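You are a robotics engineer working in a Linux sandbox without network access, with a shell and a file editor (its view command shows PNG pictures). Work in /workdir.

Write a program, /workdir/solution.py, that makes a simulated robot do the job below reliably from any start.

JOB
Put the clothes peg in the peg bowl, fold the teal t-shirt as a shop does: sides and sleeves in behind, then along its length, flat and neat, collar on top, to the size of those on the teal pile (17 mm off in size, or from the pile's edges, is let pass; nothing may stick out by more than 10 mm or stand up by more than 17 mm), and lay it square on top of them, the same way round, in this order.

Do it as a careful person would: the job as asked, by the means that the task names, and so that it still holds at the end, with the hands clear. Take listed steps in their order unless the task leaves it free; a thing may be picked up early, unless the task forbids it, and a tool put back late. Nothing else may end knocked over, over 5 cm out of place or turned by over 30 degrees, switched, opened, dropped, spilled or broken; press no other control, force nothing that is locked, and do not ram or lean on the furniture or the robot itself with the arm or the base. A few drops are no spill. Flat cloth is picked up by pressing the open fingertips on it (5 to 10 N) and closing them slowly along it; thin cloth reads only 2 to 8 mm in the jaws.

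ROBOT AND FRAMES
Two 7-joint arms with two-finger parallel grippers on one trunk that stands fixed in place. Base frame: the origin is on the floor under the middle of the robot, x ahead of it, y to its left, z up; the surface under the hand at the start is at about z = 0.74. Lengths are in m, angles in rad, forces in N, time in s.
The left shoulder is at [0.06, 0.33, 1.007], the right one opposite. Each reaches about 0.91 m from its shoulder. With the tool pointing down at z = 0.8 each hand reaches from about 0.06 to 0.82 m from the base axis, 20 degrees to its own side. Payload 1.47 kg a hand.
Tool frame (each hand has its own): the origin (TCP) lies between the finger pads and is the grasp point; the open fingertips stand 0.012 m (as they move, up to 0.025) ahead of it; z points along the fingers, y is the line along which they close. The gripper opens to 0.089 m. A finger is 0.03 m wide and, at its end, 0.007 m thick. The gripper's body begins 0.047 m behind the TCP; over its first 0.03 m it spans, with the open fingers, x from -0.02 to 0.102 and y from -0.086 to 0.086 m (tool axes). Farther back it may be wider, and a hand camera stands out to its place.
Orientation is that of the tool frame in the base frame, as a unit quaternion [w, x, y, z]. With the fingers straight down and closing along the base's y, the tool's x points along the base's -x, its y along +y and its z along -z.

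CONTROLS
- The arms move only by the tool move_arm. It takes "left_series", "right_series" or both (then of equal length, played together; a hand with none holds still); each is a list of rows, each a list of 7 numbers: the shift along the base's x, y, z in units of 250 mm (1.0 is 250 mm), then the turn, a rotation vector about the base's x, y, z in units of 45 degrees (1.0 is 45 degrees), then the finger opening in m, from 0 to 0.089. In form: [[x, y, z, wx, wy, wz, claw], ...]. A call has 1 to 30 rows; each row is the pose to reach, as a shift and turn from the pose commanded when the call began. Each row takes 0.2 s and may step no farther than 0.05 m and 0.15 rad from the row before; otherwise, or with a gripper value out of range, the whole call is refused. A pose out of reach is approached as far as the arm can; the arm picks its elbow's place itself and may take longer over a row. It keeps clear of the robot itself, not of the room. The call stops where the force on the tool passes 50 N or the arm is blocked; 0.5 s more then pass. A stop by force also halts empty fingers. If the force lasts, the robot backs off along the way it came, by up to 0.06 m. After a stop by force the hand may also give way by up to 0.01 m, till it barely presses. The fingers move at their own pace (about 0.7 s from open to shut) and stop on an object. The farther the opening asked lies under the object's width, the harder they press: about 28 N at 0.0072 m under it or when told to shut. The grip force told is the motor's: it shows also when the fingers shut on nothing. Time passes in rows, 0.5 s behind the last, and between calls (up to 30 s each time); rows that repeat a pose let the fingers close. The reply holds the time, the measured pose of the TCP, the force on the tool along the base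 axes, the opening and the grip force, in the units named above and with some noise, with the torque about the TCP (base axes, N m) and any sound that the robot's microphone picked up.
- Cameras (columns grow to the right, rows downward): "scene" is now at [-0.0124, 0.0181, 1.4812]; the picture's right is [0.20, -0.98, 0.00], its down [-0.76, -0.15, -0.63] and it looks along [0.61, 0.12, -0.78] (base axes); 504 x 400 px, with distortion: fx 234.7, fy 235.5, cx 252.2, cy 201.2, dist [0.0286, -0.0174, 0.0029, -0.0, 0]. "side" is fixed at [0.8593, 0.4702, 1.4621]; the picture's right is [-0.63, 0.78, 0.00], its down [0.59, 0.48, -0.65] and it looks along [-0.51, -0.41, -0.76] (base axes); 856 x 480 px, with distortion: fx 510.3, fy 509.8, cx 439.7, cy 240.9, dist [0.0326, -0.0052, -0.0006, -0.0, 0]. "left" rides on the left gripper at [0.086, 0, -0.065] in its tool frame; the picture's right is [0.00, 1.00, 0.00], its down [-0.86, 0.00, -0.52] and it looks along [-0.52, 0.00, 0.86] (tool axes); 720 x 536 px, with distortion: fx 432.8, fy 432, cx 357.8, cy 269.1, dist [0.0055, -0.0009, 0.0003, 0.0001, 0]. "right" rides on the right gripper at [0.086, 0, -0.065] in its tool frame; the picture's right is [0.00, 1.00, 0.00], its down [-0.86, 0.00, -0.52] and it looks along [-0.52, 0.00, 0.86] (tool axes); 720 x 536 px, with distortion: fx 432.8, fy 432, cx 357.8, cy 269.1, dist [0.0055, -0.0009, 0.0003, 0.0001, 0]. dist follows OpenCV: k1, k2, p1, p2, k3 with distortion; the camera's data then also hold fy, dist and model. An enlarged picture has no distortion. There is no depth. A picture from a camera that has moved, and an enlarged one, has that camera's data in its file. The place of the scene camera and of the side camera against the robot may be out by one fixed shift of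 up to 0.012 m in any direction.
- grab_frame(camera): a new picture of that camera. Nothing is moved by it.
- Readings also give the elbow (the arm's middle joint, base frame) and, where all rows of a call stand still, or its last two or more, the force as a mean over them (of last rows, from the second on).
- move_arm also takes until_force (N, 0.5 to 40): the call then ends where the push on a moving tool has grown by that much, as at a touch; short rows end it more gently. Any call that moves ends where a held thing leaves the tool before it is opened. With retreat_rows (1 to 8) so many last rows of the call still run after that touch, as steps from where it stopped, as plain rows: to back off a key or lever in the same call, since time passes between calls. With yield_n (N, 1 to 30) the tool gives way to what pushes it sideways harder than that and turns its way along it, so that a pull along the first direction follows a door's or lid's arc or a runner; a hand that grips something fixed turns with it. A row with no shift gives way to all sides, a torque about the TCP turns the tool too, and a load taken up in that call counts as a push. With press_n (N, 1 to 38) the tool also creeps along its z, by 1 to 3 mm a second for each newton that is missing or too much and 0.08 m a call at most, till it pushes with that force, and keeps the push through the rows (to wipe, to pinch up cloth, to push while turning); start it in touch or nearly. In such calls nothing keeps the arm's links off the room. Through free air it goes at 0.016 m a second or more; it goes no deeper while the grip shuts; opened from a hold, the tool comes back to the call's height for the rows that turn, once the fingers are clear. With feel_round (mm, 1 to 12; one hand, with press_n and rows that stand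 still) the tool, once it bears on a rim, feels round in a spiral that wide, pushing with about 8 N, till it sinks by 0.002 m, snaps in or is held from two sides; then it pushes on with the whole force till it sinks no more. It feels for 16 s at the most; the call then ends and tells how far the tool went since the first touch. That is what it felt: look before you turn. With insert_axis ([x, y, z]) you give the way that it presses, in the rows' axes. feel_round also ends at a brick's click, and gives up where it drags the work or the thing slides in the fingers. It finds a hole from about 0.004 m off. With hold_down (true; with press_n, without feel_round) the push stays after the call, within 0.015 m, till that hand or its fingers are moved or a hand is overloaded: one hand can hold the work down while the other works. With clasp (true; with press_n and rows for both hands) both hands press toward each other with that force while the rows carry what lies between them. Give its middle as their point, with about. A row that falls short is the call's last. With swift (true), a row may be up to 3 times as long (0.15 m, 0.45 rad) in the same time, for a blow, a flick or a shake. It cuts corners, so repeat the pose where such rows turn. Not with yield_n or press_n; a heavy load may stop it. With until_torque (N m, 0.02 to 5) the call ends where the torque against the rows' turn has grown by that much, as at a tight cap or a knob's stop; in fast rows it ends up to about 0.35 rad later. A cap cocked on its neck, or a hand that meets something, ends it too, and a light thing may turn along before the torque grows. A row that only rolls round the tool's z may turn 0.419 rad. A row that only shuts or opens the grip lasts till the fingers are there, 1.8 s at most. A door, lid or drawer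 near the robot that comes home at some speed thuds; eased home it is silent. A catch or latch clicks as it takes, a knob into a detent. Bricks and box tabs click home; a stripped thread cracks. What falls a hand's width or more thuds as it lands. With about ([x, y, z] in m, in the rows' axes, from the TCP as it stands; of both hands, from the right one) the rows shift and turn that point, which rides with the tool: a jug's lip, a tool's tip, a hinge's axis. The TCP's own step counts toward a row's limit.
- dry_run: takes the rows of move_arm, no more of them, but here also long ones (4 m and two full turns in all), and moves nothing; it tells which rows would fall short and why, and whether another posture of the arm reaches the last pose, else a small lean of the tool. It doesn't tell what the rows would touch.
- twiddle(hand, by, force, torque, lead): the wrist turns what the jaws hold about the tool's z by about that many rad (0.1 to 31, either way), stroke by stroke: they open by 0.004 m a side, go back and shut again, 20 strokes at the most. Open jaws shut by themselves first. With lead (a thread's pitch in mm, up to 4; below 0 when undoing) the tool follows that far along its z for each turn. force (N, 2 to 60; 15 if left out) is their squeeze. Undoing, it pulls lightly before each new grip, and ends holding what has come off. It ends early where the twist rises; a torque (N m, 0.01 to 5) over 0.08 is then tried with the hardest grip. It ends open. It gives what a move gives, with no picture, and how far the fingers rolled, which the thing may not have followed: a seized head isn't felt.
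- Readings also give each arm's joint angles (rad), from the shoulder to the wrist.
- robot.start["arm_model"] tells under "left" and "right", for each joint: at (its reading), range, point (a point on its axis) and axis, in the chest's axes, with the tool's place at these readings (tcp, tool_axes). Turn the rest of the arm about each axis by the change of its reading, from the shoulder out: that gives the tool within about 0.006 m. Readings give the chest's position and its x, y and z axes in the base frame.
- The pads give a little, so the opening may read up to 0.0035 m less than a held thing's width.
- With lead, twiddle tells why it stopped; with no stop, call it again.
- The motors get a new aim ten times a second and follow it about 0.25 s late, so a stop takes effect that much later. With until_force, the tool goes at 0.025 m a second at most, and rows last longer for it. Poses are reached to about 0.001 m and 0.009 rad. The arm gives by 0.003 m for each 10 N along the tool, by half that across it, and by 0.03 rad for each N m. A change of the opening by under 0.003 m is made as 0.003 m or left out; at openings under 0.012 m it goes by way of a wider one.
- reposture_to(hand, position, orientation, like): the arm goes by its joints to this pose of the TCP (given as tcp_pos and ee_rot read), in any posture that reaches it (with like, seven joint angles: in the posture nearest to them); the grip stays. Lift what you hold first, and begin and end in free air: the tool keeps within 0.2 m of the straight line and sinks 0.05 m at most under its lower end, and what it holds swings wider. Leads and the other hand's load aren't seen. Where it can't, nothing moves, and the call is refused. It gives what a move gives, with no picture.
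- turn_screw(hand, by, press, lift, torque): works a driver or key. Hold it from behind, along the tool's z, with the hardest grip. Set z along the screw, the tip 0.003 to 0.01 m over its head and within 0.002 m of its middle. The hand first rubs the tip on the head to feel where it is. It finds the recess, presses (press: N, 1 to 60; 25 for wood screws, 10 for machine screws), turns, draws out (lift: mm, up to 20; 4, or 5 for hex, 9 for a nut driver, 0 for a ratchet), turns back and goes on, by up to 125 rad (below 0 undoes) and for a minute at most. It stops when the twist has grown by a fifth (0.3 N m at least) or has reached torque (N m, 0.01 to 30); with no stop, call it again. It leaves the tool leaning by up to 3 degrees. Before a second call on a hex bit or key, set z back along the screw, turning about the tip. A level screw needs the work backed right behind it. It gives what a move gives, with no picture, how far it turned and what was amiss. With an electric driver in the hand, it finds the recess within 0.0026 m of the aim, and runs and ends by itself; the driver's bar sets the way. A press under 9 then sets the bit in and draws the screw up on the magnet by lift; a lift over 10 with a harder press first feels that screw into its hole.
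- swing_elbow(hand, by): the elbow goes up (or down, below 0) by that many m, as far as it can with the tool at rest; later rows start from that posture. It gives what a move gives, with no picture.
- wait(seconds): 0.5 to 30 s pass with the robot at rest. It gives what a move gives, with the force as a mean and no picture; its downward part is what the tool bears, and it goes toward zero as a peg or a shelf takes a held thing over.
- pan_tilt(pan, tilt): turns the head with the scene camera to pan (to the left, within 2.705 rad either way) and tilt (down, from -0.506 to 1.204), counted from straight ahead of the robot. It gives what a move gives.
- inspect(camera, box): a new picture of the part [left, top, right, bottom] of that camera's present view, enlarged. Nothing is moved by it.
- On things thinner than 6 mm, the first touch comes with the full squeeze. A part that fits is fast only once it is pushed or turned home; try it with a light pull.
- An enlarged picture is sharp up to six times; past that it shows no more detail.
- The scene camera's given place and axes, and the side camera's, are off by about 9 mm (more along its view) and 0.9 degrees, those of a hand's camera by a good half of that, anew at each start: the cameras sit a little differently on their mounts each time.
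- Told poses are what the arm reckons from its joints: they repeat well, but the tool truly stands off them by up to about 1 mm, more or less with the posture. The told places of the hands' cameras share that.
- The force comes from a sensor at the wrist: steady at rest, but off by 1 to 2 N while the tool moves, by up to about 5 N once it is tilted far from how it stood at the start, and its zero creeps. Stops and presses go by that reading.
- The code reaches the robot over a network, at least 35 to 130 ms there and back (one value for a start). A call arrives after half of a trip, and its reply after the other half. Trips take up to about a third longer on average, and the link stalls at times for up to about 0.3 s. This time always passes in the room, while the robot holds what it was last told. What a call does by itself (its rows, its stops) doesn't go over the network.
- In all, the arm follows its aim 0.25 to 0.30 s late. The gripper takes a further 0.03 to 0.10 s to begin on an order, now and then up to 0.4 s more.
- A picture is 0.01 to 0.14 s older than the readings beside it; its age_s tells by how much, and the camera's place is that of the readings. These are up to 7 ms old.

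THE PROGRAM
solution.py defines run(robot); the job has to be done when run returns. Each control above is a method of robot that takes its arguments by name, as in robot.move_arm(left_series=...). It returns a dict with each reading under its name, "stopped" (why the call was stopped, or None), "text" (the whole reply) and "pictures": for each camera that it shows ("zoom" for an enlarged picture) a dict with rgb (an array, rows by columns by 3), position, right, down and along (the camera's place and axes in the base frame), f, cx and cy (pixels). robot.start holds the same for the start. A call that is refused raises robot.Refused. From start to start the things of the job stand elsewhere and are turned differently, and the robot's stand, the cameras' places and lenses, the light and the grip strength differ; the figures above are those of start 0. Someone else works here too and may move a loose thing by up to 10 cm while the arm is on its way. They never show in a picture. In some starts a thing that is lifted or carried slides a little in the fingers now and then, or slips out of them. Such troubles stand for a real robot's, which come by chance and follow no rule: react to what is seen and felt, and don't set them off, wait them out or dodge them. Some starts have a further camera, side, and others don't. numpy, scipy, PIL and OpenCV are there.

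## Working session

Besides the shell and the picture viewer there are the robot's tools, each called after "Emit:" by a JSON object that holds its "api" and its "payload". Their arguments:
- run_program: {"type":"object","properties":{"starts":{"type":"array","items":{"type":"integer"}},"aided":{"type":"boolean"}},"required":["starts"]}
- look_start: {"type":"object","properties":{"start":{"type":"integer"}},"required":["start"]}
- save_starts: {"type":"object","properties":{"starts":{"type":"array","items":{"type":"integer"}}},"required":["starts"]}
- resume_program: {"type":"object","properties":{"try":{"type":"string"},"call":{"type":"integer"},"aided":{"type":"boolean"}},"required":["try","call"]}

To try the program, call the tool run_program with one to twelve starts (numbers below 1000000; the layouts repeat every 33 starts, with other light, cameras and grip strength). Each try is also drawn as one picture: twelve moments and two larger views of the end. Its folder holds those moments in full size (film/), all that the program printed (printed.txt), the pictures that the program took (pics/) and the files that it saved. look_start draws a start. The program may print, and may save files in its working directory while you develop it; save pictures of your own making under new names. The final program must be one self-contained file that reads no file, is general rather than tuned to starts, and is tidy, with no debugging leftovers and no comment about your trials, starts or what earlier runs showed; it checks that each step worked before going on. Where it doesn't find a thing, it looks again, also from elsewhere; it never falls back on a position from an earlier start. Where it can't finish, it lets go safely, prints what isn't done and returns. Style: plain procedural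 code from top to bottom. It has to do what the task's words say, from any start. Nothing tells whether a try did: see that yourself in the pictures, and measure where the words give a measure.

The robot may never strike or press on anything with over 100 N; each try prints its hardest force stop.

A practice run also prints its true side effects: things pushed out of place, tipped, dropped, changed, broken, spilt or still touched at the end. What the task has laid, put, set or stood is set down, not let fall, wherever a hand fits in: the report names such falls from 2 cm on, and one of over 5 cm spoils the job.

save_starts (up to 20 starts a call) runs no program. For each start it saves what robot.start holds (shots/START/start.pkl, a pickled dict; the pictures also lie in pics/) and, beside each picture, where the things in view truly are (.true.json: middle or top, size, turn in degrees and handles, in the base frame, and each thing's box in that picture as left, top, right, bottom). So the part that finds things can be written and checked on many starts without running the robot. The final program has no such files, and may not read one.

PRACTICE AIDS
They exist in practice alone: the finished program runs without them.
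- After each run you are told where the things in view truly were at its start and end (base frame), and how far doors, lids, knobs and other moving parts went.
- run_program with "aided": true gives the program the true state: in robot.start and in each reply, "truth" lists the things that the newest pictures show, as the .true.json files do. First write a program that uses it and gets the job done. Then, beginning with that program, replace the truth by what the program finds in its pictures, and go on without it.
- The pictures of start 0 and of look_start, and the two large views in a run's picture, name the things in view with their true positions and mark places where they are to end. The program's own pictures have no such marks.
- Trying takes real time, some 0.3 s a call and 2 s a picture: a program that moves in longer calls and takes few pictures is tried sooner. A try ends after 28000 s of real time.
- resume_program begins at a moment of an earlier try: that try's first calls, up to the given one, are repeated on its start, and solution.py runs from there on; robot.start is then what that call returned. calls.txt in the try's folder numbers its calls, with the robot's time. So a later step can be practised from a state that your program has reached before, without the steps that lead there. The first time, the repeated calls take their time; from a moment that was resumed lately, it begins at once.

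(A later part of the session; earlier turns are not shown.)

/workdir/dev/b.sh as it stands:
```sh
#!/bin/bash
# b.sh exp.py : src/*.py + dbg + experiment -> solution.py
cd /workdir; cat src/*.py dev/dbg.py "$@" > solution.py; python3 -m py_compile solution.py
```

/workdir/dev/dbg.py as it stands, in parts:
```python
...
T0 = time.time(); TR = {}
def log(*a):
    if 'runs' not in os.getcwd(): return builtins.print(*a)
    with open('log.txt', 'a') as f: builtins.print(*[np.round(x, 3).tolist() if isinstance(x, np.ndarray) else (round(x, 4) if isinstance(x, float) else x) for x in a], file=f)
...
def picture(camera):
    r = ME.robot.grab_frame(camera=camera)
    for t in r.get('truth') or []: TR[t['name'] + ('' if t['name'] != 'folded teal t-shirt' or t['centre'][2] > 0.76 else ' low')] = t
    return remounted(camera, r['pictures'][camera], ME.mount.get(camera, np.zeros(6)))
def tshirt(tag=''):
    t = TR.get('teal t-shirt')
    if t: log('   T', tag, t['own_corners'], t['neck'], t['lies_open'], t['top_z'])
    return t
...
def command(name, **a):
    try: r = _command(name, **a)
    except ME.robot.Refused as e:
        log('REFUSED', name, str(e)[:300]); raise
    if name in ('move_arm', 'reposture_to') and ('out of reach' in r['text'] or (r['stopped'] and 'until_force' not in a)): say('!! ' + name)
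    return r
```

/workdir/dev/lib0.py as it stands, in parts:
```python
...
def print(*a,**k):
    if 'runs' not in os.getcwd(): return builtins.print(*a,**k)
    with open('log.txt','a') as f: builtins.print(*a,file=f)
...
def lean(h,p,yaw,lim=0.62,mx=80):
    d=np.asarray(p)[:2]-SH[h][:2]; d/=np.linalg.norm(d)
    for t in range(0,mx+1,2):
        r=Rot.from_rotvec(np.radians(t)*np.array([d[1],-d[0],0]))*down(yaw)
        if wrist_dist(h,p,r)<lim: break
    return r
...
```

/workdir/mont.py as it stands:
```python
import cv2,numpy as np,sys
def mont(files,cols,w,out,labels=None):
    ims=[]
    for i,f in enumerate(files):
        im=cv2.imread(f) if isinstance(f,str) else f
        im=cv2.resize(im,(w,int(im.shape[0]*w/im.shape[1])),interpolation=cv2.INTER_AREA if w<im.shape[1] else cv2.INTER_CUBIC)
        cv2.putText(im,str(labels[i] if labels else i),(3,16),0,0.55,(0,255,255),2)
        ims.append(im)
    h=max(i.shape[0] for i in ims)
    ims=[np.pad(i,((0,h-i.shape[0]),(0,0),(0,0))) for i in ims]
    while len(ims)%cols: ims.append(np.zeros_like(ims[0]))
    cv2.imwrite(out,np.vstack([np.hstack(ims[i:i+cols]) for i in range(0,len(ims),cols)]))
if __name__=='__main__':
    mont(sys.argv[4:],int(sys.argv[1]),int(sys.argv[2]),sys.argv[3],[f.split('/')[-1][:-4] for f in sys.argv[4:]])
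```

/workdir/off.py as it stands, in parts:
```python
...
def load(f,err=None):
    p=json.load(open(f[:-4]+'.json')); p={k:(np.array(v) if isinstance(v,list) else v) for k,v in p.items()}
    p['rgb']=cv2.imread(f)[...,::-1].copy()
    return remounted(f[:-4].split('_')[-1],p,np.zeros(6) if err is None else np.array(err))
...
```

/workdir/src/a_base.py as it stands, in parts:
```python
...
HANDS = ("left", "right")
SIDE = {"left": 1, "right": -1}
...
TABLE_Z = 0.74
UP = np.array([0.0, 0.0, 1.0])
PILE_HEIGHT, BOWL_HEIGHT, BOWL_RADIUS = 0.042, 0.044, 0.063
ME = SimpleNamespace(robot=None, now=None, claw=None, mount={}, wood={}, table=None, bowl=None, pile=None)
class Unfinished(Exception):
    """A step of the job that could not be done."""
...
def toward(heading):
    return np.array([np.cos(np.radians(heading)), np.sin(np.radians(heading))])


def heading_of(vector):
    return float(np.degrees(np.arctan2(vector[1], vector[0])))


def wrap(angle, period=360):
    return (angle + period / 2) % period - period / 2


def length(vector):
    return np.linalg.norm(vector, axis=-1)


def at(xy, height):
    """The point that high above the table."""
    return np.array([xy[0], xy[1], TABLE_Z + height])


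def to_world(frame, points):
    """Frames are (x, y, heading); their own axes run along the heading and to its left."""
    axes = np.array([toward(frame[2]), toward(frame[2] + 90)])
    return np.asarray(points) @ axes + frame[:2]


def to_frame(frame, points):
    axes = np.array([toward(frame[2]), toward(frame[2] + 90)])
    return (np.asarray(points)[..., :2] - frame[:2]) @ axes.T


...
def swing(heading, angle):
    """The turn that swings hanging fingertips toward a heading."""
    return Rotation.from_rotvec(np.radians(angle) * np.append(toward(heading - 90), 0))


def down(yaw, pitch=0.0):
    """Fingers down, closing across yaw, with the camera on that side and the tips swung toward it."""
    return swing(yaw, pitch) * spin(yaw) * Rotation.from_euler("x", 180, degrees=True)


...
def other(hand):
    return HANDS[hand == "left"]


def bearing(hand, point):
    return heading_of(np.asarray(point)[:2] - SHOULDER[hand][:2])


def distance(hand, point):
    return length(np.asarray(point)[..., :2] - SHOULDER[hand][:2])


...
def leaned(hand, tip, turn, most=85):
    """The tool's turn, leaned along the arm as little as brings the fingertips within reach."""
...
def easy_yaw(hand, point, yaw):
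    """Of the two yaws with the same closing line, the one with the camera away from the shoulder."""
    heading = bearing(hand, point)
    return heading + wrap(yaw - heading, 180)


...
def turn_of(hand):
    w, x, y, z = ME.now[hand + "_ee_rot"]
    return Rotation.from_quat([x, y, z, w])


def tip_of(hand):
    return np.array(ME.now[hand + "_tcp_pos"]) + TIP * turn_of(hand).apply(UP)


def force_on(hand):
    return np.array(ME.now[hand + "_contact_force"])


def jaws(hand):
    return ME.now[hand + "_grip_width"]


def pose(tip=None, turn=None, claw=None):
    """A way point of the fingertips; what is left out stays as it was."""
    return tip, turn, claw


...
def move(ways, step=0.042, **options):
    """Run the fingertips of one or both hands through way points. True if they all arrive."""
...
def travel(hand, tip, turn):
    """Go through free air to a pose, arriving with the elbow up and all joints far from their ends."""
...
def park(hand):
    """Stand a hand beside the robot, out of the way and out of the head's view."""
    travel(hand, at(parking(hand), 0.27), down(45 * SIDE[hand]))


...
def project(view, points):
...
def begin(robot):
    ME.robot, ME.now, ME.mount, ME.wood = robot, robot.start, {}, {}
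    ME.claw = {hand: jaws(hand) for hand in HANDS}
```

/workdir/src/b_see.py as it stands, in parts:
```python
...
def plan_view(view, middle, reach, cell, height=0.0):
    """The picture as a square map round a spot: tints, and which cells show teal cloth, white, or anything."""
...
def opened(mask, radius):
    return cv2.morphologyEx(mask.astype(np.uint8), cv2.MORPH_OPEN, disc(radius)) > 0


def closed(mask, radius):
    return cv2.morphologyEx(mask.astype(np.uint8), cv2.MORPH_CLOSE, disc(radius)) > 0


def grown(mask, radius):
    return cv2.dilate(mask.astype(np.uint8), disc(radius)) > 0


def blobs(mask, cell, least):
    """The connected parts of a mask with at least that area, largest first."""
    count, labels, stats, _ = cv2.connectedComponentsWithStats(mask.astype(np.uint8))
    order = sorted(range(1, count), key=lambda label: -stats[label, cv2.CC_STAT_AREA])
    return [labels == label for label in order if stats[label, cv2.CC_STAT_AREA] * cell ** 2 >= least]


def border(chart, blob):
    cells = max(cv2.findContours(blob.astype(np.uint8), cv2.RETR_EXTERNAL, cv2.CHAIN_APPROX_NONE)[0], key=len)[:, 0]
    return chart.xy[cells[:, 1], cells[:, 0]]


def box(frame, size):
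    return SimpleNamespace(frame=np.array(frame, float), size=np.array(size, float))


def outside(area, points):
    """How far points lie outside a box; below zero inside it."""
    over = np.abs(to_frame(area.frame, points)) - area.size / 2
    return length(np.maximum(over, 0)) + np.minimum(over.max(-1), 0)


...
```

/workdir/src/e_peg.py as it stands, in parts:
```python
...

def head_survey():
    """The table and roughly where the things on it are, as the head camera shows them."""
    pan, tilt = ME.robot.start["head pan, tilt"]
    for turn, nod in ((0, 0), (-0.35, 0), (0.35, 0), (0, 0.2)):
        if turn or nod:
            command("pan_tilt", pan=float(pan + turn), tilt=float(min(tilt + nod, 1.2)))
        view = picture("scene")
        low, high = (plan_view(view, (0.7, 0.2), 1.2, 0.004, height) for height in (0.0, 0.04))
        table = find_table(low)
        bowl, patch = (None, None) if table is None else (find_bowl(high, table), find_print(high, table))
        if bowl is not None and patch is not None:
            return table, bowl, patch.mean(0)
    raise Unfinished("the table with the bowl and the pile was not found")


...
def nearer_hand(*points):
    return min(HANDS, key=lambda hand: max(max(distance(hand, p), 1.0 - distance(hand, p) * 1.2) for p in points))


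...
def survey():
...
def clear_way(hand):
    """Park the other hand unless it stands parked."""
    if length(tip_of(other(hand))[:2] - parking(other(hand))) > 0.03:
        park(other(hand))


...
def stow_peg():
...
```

View /workdir/v/a.png

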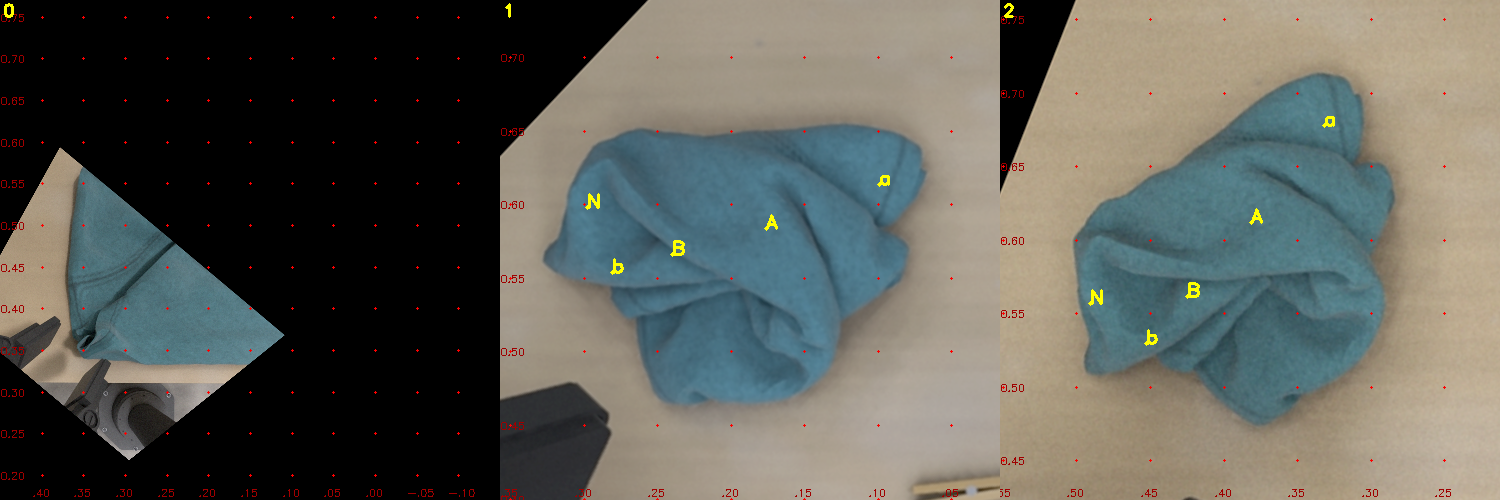

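```bash
cd /workdir && cat > src/d_cloth.py <<'E'


# ---------------------------------------------------------------- seeing the shirt

def behind_pile(view, chart):
    """The cells of a map that the pile covers in this picture."""
    drop = view.place[2] - TABLE_Z
    return np.any([outside(ME.pile, chart.xy + (view.place[:2] - chart.xy) * height / drop) < 0.014
                   for height in (0, PILE_HEIGHT)], axis=0)


def shirt_in(chart, near):
    """The patch of teal cloth, with its print, that lies nearest to a spot."""
    cloth = ndimage.binary_fill_holes(closed(chart.teal | (opened(chart.white, 3) & grown(chart.teal, 4)), 1))
    cloth |= chart.white & ndimage.binary_fill_holes(closed(chart.teal, 0.03 / chart.cell))
    parts = blobs(opened(cloth, 0.003 / chart.cell), chart.cell, 0.004)
    return min(parts, key=lambda blob: np.percentile(length(chart.xy[blob] - near), 10)) if parts else None


def rough_shirt():
    """The shirt's middle as the head camera shows it."""
    for hand in HANDS:
        clear_way(hand)
    for _ in head_views():
        view = picture("scene")
        chart = plan_view(view, ME.table.frame[:2], 0.85, 0.004, 0.015)
        chart.teal &= (outside(ME.table, chart.xy) < 0.01) & (outside(ME.pile, chart.xy) > 0.035)
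        parts = blobs(opened(chart.teal, 2), chart.cell, 0.006)
        if parts:
            return chart.xy[parts[0]].mean(0)
    raise Unfinished("the shirt was not found")


def see_shirt(hand, near, yaw=None, height=0.5, level=0.004, whole=True):
    """A map of the shirt from as many pictures as it takes to show all of it, or None."""
    chart, spot = None, near
    for _ in range(4):
        view = look(hand, spot, yaw, height)
        new = plan_view(view, near, 0.6, 0.0015, level)
        new.teal &= ~behind_pile(view, new)
        if chart is not None:
            for name in ("teal", "white", "bright", "seen"):
                setattr(new, name, np.where(chart.seen, getattr(chart, name), getattr(new, name)))
        chart = new
        chart.cloth = shirt_in(chart, near)
        if chart.cloth is None:
            return None
        cut = blobs(grown(chart.cloth, 4) & ~chart.seen, chart.cell, 0)
        if not cut or not whole:
            break
        spot = chart.xy[cut[0]].mean(0)
    chart.outline = border(chart, chart.cloth)
    chart.points = chart.xy[chart.cloth]
    return chart


def extreme(outline, heading, near=None, within=0.06):
    """The outline's point that lies farthest along a heading, of all or of those round a spot."""
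    if near is not None:
        gaps = length(outline - near)
        outline = outline[gaps < max(within, gaps.min() + 0.02)]
    depth = outline @ toward(heading)
    return outline[depth > depth.max() - 0.002].mean(0)


def inward_at(shirt, tip, radius=0.04):
    return heading_of(shirt.points[length(shirt.points - tip) < radius].mean(0) - tip)


# ---------------------------------------------------------------- choosing places

def clearance(points):
    """How far points on the table are from the pile, the bowl and the table's edge."""
    return np.minimum.reduce([outside(ME.pile, points) - 0.01, length(points - ME.bowl) - BOWL_RADIUS,
                              -outside(ME.table, points)])


def best_place(footprint, reaches, headings, near=None):
    """The frame in which a footprint lies clearest and the hands get to their points with least strain.

    The footprint has rows (along, across, margin), reaches have (hand, along, across, easy distance).
    """
    spots = np.mgrid[0.1:0.95:0.01, -0.7:1.0:0.01].reshape(2, -1).T
    best, footprint = (np.inf, None), np.array(footprint)
    for heading in headings:
        turned = np.array([0, 0, heading])
        spans = np.array([distance(hand, spots + to_world(turned, point)) for hand, *point, _ in reaches])
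        strain = np.maximum(spans - np.array([reach[3] for reach in reaches])[:, None], 0.27 - spans)
        tried, strain = spots[strain.max(0) < 0.2], strain[:, strain.max(0) < 0.2]
        if not len(tried):
            continue
        cramp = footprint[:, 2] - clearance(tried[:, None] + to_world(turned, footprint[:, :2]))
        cost = np.exp(strain / 0.03).sum(0) + np.exp(cramp.max(1) / 0.008)
        if near is not None:
            cost += 2 * length(tried - near[:2]) + 0.003 * abs(wrap(heading - near[2]))
        if cost.min() < best[0]:
            best = cost.min(), np.array([*tried[cost.argmin()], heading])
    return best[1]


def oblong(back, front, half, margin):
    return [(along, across, margin) for along in np.linspace(back, front, 8) for across in np.linspace(-half, half, 6)]


# ---------------------------------------------------------------- handling cloth

class Slipped(Exception):
    """The cloth is not in a hand that should hold it."""


def holds(hand):
    return ME.claw[hand] == 0 and 0.0012 < jaws(hand) < 0.02


def need_hold(*hands):
    if not all(holds(hand) for hand in hands):
        raise Slipped


def pinch(hand, edge, inward, bite=0.022, width=0.04, press=5, height=0.0, turn=None):
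    """Set one fingertip on the cloth, that far in from its edge, and shut the other against it."""
    into = np.append(toward(inward), 0)
    tip = at(edge, height + 0.009) + into * (bite - width / 2)
    turn = leaned(hand, tip, turn or down(easy_yaw(hand, edge, inward + 90)))
    travel(hand, tip + 0.11 * UP, turn)
    move({hand: [pose(tip + 0.05 * UP, turn, width), pose(tip + 0.008 * UP)]})
    if press > 3:
        move({hand: [pose(at(tip, -0.008))]}, step=0.01, until_force=3.5)
        tip = tip_of(hand)
    closing = [pose(tip + into * (width - max(gap, 0.004)) / 2, claw=gap) for gap in np.linspace(width, 0, 5)[1:]]
    move({hand: [pose(tip)] * 3 + closing}, press_n=press)
    return holds(hand)


def pinch_tip(hand, tip, inward, bite=0.018, height=0.0):
    """Pinch a corner of the cloth; far out the jaws close across the arm, along which the tool has to lean."""
    if distance(hand, tip) > 0.68:
        across = inward + wrap(bearing(hand, tip) + 90 - inward, 180)
        tip, inward = tip + 0.008 * toward(inward) - 0.006 * toward(across), across
    return pinch(hand, tip, inward, bite, height=height)


def reaching(hand, xy, height, turn=None, claw=None):
    """A way point with the tool turned as given, or in line with the arm, and leaned as reach asks."""
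    tip = at(xy, height)
    return pose(tip, leaned(hand, tip, turn or down(bearing(hand, tip)), 100), claw)


def pair_ways(frame, span, path, turns=None):
    """Way points for both hands side by side, from rows of (along, height, tilt of the tips ahead)."""
    ways = {}
    for hand in HANDS:
        spots = [to_world(frame, [along, SIDE[hand] * span / 2]) for along, _, _ in path]
        turn = turns[hand] if turns else down(bearing(hand, spots[-1]))
        ways[hand] = [reaching(hand, spot, height, swing(frame[2], tilt) * turn)
                      for spot, (_, height, tilt) in zip(spots, path)]
    return ways


def let_go(headings, claw=0.03):
    """Open on the spot and draw the fingers off the cloth, each hand toward its heading."""
    ways = {}
    for hand, heading in headings.items():
        tip, turn, away = tip_of(hand), turn_of(hand), np.append(toward(heading), 0)
        clear = tip + 0.015 * away - 0.04 * turn.apply(UP)
        ways[hand] = [pose(point, leaned(hand, point, turn), claw) for point in
                      (tip + 0.005 * (away + UP), tip + 0.009 * (away + UP), clear, clear + 0.07 * UP)]
    move(ways, step=0.025)
E
cat > src/f_unfold.py <<'E'


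# ---------------------------------------------------------------- spreading the shirt

def lift_by_tip(attempt):
    """Take the heap by a tip: first by the one farthest from the pile, on later attempts by others."""
    middle = rough_shirt()
    hand = nearer_hand(middle)
    hand = "left" if distance("left", middle) < 0.75 else hand
    shirt = see_shirt(hand, middle, None, 0.42, 0.012)
    if shirt is None:
        raise Slipped
    tip = extreme(shirt.outline, heading_of(shirt.points.mean(0) - ME.pile.frame[:2]) + 100 * attempt)
    pinch_tip(hand, tip, inward_at(shirt, tip), 0.022, 0.015)
    move({hand: [pose(tip_of(hand) + 0.1 * UP), reaching(hand, shirt.points.mean(0), 0.35)]})
    need_hold(hand)
    return hand


def take_far_tip(holder):
    """Trail the hanging shirt along the table and take the end that comes last; gives the length between the hands."""
    hand = other(holder)
    lane = best_place(oblong(-0.04, 0.45, 0.07, 0.02), [(hand, 0, 0, 0.6), (holder, 0, 0, 0.75), (holder, 0.5, 0, 0.7)],
                      90 * SIDE[holder] + np.arange(-60, 61, 15))
    move({holder: [reaching(holder, tip_of(holder), 0.56), reaching(holder, to_world(lane, [-0.04, 0]), 0.56)]})
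    move({holder: [reaching(holder, to_world(lane, [along, 0]), height)
                   for along, height in ((0, 0.49), (0.1, 0.40), (0.3, 0.21), (0.49, 0.05))]}, step=0.035)
    need_hold(holder)
    shirt = see_shirt(hand, to_world(lane, [0.05, 0]), None, 0.36, whole=False)
    if shirt is None:
        raise Slipped
    outline = shirt.outline[np.abs(to_frame(lane, shirt.outline)[:, 1]) < 0.2]
    reach = length(outline - tip_of(holder)[:2])
    tip = outline[reach > reach.max() - 0.002].mean(0)
    pinch_tip(hand, tip, inward_at(shirt, tip, 0.03))
    need_hold(hand)
    return length(tip_of(hand) - tip_of(holder))


def lay_between(span, holder):
    """Hang the shirt from both hands and lay it down, so that a corner of the hem comes to lie free."""
    corner = (0.28, -SIDE[holder] * (span / 2 - 0.11))
    reaches = [(hand, along, SIDE[hand] * span / 2, easy) for hand in HANDS for along, easy in ((0, 0.7), (0.32, 0.8))]
    place = best_place(oblong(0, 0.3, span / 2, 0.02), reaches + [(holder, *corner, 0.62)], np.arange(-70, 71, 10))
    move({hand: [reaching(hand, tip_of(hand), 0.15, turn_of(hand)), reaching(hand, tip_of(hand), 0.36)] for hand in HANDS})
    move(pair_ways(place, span - 0.01, [(0.33, 0.36, 0)]))
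    need_hold(*HANDS)
    move(pair_ways(place, span - 0.01, [(0.31, 0.29, 0), (0.22, 0.2, 5), (0.1, 0.09, 15), (0, 0.015, 20)]), step=0.035)
    need_hold(*HANDS)
    return place


def take_second_corner(place, hand):
    """Let go with one hand and take the hem's other corner: the one a hem's length from the corner still held."""
    let_go({hand: place[2] + 135 * SIDE[hand]})
    held = tip_of(other(hand))[:2]
    shirt = see_shirt(hand, to_world(place, [0.16, 0]), None, whole=False)
    if shirt is None:
        raise Slipped
    tip = extreme(shirt.outline[length(shirt.outline - held) < 0.37], place[2] - 15 * SIDE[other(hand)])
    pinch_tip(hand, tip, inward_at(shirt, tip))
    need_hold(*HANDS)


def flat_place():
    sleeves = [(along, side * across, 0.0) for side in (1, -1) for along, across in ((0.3, 0.245), (0.23, 0.19), (0.38, 0.21))]
    reaches = [(hand, along, SIDE[hand] * 0.145, easy) for hand in HANDS for along, easy in ((0, 0.70), (0.46, 0.84))]
    return best_place(oblong(0, 0.44, 0.16, 0.018) + sleeves, reaches, np.arange(-40, 41, 5))


def pull_taut(frame, span, turns, path):
    """Draw the hands apart till the hem between them pulls; gives the span at which it just does."""
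    def pull():
        return (force_on("right") - force_on("left"))[:2] @ toward(frame[2] + 90)

    slack = [pull()]
    while span < 0.31:
        span += 0.01
        move(pair_ways(frame, span, path, turns))
        if pull() > np.median(slack) + 1.3:
            return span - 0.004
        slack.append(pull())
    return span


def lay_flat(place, turns=None, drag=0.0):
    """Hang the shirt by the corners of its hem and lay it down toward the robot."""
    span = 0.25
    hang = [(0.3, 0.5, 20)]
    move({hand: [reaching(hand, tip_of(hand), 0.2, turn_of(hand))] for hand in HANDS})
    move(pair_ways(place, span, [(0.15, 0.4, 10)] + hang, turns))
    need_hold(*HANDS)
    span = pull_taut(place, span, turns, hang)
    hung(place)
    move(pair_ways(place, span, [(0.46 + drag, 0.5, 30)], turns), step=0.03)
    command("wait", seconds=0.6)
    move(pair_ways(place, span, [(0.44 + drag, 0.45, 30), (0.36 + drag / 2, 0.37, 30), (0.22, 0.21, 30), (0.10, 0.08, 35),
                                 (0.04, 0.025, 35), (0, 0.008, 35)], turns), step=0.035)
    need_hold(*HANDS)
    let_go({hand: place[2] + 140 * SIDE[hand] for hand in HANDS})
    return span
E
python3 - <<'E'
s=open('/workdir/src/e_peg.py').read()
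old=s[s.index("def head_survey"):s.index("        view = picture(\"scene\")")]
new='''def head_views():
    """Turn the head to one view of the table after another."""
    pan, tilt = ME.robot.start["head pan, tilt"]
    for turn, nod in ((0, 0), (-0.35, 0), (0.35, 0), (0, 0.2)):
        command("pan_tilt", pan=float(pan + turn), tilt=float(min(tilt + nod, 1.2)))
        yield


def head_survey():
    """The table and roughly where the things on it are, as the head camera shows them."""
    for _ in head_views():
'''
s=s.replace(old,new); open('/workdir/src/e_peg.py','w').write(s)
E
cat >> dev/dbg.py <<'E'
def save(): pickle.dump(dict(table=ME.table,pile=ME.pile,bowl=ME.bowl,mount=ME.mount,wood=ME.wood),open('lay.pkl','wb'))
def mark(tag):
    log(f'MARK {tag} t={ME.now["time"]:.1f} real={time.time()-T0:.0f}', *(f"{h[0]}{np.round(tip_of(h),3).tolist()} w{jaws(h)}" for h in HANDS)); tshirt()
def keep(tag,chart=None):
    pass
_see=see_shirt
NSEE=[0]
def see_shirt(hand,near,*a,**k):
    global LASTV
    c=_see(hand,near,*a,**k); NSEE[0]+=1
    if c is not None:
        m=(c.points.max(0)+c.points.min(0))/2; r=max(0.2,np.ptp(c.points,axis=0).max()/2+0.04); px=420; res=2*r/px; s=-np.arange(-r,r,res)[:px]
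        X,Y=np.meshgrid(m[0]+s,m[1]+s,indexing='ij'); uv=project(LASTV,np.stack([X,Y,np.full_like(X,0.744)],-1)).astype(np.float32)
        im=cv2.remap(LASTV.rgb[...,::-1].copy(),uv,None,cv2.INTER_CUBIC); im=(255*(im/255.)**(1/1.3)).astype(np.uint8)
        f=lambda p:(int(round((m[1]+r-p[1])/res)),int(round((m[0]+r-p[0])/res)))
        for p in c.outline[::6]: im[min(max(f(p)[1],0),px-1),min(max(f(p)[0],0),px-1)]=(0,255,255)
        for x in np.arange(np.ceil((m[0]-r)/.1)*.1,m[0]+r,.1):
            cv2.putText(im,f'{x:.1f}',(0,f((x,0))[1]+4),0,0.4,(0,0,160),1)
            for y in np.arange(np.ceil((m[1]-r)/.1)*.1,m[1]+r,.1): cv2.circle(im,f((x,y)),1,(0,0,255),-1)
        for y in np.arange(np.ceil((m[1]-r)/.1)*.1,m[1]+r,.1): cv2.putText(im,f'{y:.1f}',(f((0,y))[0]-10,px-4),0,0.4,(0,0,160),1)
        t=TR.get('teal t-shirt')
        if t:
            for k,p in enumerate(t['own_corners']+[t['neck']]): cv2.putText(im,'ABbaN'[k],f(p),0,0.45,(255,255,255),1); cv2.circle(im,f(p),1,(255,255,255),-1)
        SEE[:]=[im,f,f'see{NSEE[0]:02d}.jpg']; cv2.imwrite(SEE[2],im)
    return c
SEE=[]
_look=look
def look(*a,**k):
    global LASTV
    LASTV=_look(*a,**k); return LASTV
_pinch=pinch
def pinch(hand,edge,inward,*a,**k):
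    ok=_pinch(hand,edge,inward,*a,**k); log('  pinch',hand[0],np.round(edge,3),round(inward),'->',np.round(tip_of(hand),3),'F',force_on(hand)[2],'w',jaws(hand))
    if SEE: im,f,n=SEE; cv2.arrowedLine(im,f(edge-0.02*toward(inward)),f(edge),(0,200,0) if ok else (0,0,255),1,tipLength=0.4); cv2.imwrite(n,im)
    return ok
def hung(place):
    v=picture('scene'); tshirt('hung')
    uv=project(v,np.array([at(to_world(place,[0.3,a]),z) for a in(-.27,.27) for z in(0,0.5)])); H,W=v.rgb.shape[:2]
    b=[int(max(0,uv[:,0].min())),int(max(0,uv[:,1].min())),int(min(W,uv[:,0].max())),int(min(H,uv[:,1].max()))]
    NSEE[0]+=1; cv2.imwrite(f'see{NSEE[0]:02d}.jpg',cv2.resize(v.rgb[...,::-1],(420,333)))
E
cat > dev/x7.py <<'E'
def run(robot):
    begin(robot); survey(); stow_peg(); save(); mark('peg')
    try:
        holder=lift_by_tip(0); mark('tip')
        span=take_far_tip(holder); mark(f'far {span:.3f}')
        place=lay_between(span,holder); mark(f'diag {place}')
        take_second_corner(place,holder); mark('B')
        place=flat_place(); span=lay_flat(place); mark(f'laid {place} {span}')
        park('right'); see_shirt('left',to_world(place,[0.22,0]),place[2]); mark('end')
    except Slipped: mark('SLIPPED')
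E
cat > sees.py <<'E'
"""sees.py run px cols [pattern] [starts] : montage of the see*.jpg of a batch"""
import sys,glob,re
from mont import mont
run,px,cols=sys.argv[1],int(sys.argv[2]),int(sys.argv[3]); sel=sys.argv[4] if len(sys.argv)>4 else ':'
fs=[]
for r in run.split(','):
  for d in sorted(glob.glob(f'runs/{r}_start*'),key=lambda d:int(d.split('start')[1])):
    if len(sys.argv)>5 and d.split('start')[1] not in sys.argv[5].split(','): continue
    a=sorted(glob.glob(d+'/see*.jpg'))
    fs+=eval(f'a[{sel}]') if ':' in sel else [a[int(i)] for i in sel.split(',') if -len(a)<=int(i)<len(a)]
mont(fs,cols,px,'v/a.png',[f.split('start')[1].replace('/see',':')[:-4] for f in fs])
E
dev/b.sh dev/x7.py && cat > t3.py <<'E'
from off import *
import time
L=pickle.load(open('lays.pkl','rb'))
for s in (0,2,3,8,12,13,14,22,23,25):
    l=L[s]; T=l['table']; ME.table=box(T.frame+[0.01,0,0],T.size-[0.02,0]); ME.pile=box(l['pile'],[0.22,0.18]); ME.bowl=l['bowl']; t=time.time()
    lane = best_place(oblong(-0.04, 0.45, 0.07, 0.02), [('right', 0, 0, 0.6), ('left', 0, 0, 0.75), ('left', 0.5, 0, 0.7)],90+np.arange(-60, 61, 15))
    span=0.48;reaches = [(hand, along, SIDE[hand] * span / 2, easy) for hand in HANDS for along, easy in ((0, 0.7), (0.32, 0.8))]
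    d=best_place(oblong(0, 0.3, span / 2, 0.02), reaches + [('left', 0.28,-0.13, 0.62)], np.arange(-70, 71, 10))
    print(s,lane,d,flat_place(),round(time.time()-t,1))
E
python3 t3.py
```

```text
0 [5.0e-01 6.0e-02 7.5e+01] [0.43 0.33 0.  ] [  0.45   0.32 -15.  ] 2.0
2 [ 0.35 -0.09 30.  ] [  0.49   0.15 -70.  ] [ 0.44 -0.03 10.  ] 2.0
3 [ 0.37  0.18 90.  ] [0.31 0.44 0.  ] [  0.33   0.47 -15.  ] 2.2
8 [5.1e-01 4.0e-02 7.5e+01] [  0.45   0.47 -10.  ] [ 0.44 -0.31 15.  ] 2.1
12 [5.4e-01 7.0e-02 9.0e+01] [0.45 0.47 0.  ] [  0.48   0.52 -20.  ] 1.9
13 [ 4.2e-01 -3.0e-02  7.5e+01] [0.32 0.35 0.  ] [  0.36   0.22 -15.  ] 2.1
14 [ 0.34  0.13 90.  ] [  0.32   0.45 -10.  ] [  0.31   0.43 -15.  ] 2.1
22 [ 0.32  0.16 75.  ] [0.24 0.54 0.  ] [ 0.42 -0.2  10.  ] 2.1
23 [3.6e-01 1.0e-02 3.0e+01] [  0.56   0.27 -70.  ] [ 0.42  0.08 10.  ] 2.1
25 [ 0.46 -0.11 75.  ] [0.35 0.33 0.  ] [0.36 0.04 0.  ] 2.2
```

```bash
cd /workdir && ls && ls src dev && wc -l src/* dev/*
```

```text
__pycache__
dev
last.sh
lays.pkl
lays.py
mont.py
off.py
pics
runs
sees.py
shots
show.py
solution.py
src
start0
t1.py
t2.py
t3.py
top.py
tv.py
v
dev:
b.sh
dbg.py
e1.py
e2.py
e3.py
e4.py
e5.py
e6.py
lay.py
lib0.py
mk.sh
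x1.py
x2.py
x3.py
x4.py
x5.py
x6.py
x7.py

src:
a_base.py
b_see.py
c_calib.py
d_cloth.py
e_peg.py
f_unfold.py
  275 src/a_base.py
  154 src/b_see.py
   44 src/c_calib.py
  168 src/d_cloth.py
  194 src/e_peg.py
  101 src/f_unfold.py
    3 dev/b.sh
   69 dev/dbg.py
   15 dev/e1.py
   17 dev/e2.py
    6 dev/e3.py
   13 dev/e4.py
   24 dev/e5.py
   13 dev/e6.py
   17 dev/lay.py
  173 dev/lib0.py
    2 dev/mk.sh
   17 dev/x1.py
   13 dev/x2.py
   31 dev/x3.py
    6 dev/x4.py
   31 dev/x5.py
   10 dev/x6.py
   10 dev/x7.py
 1406 total
```

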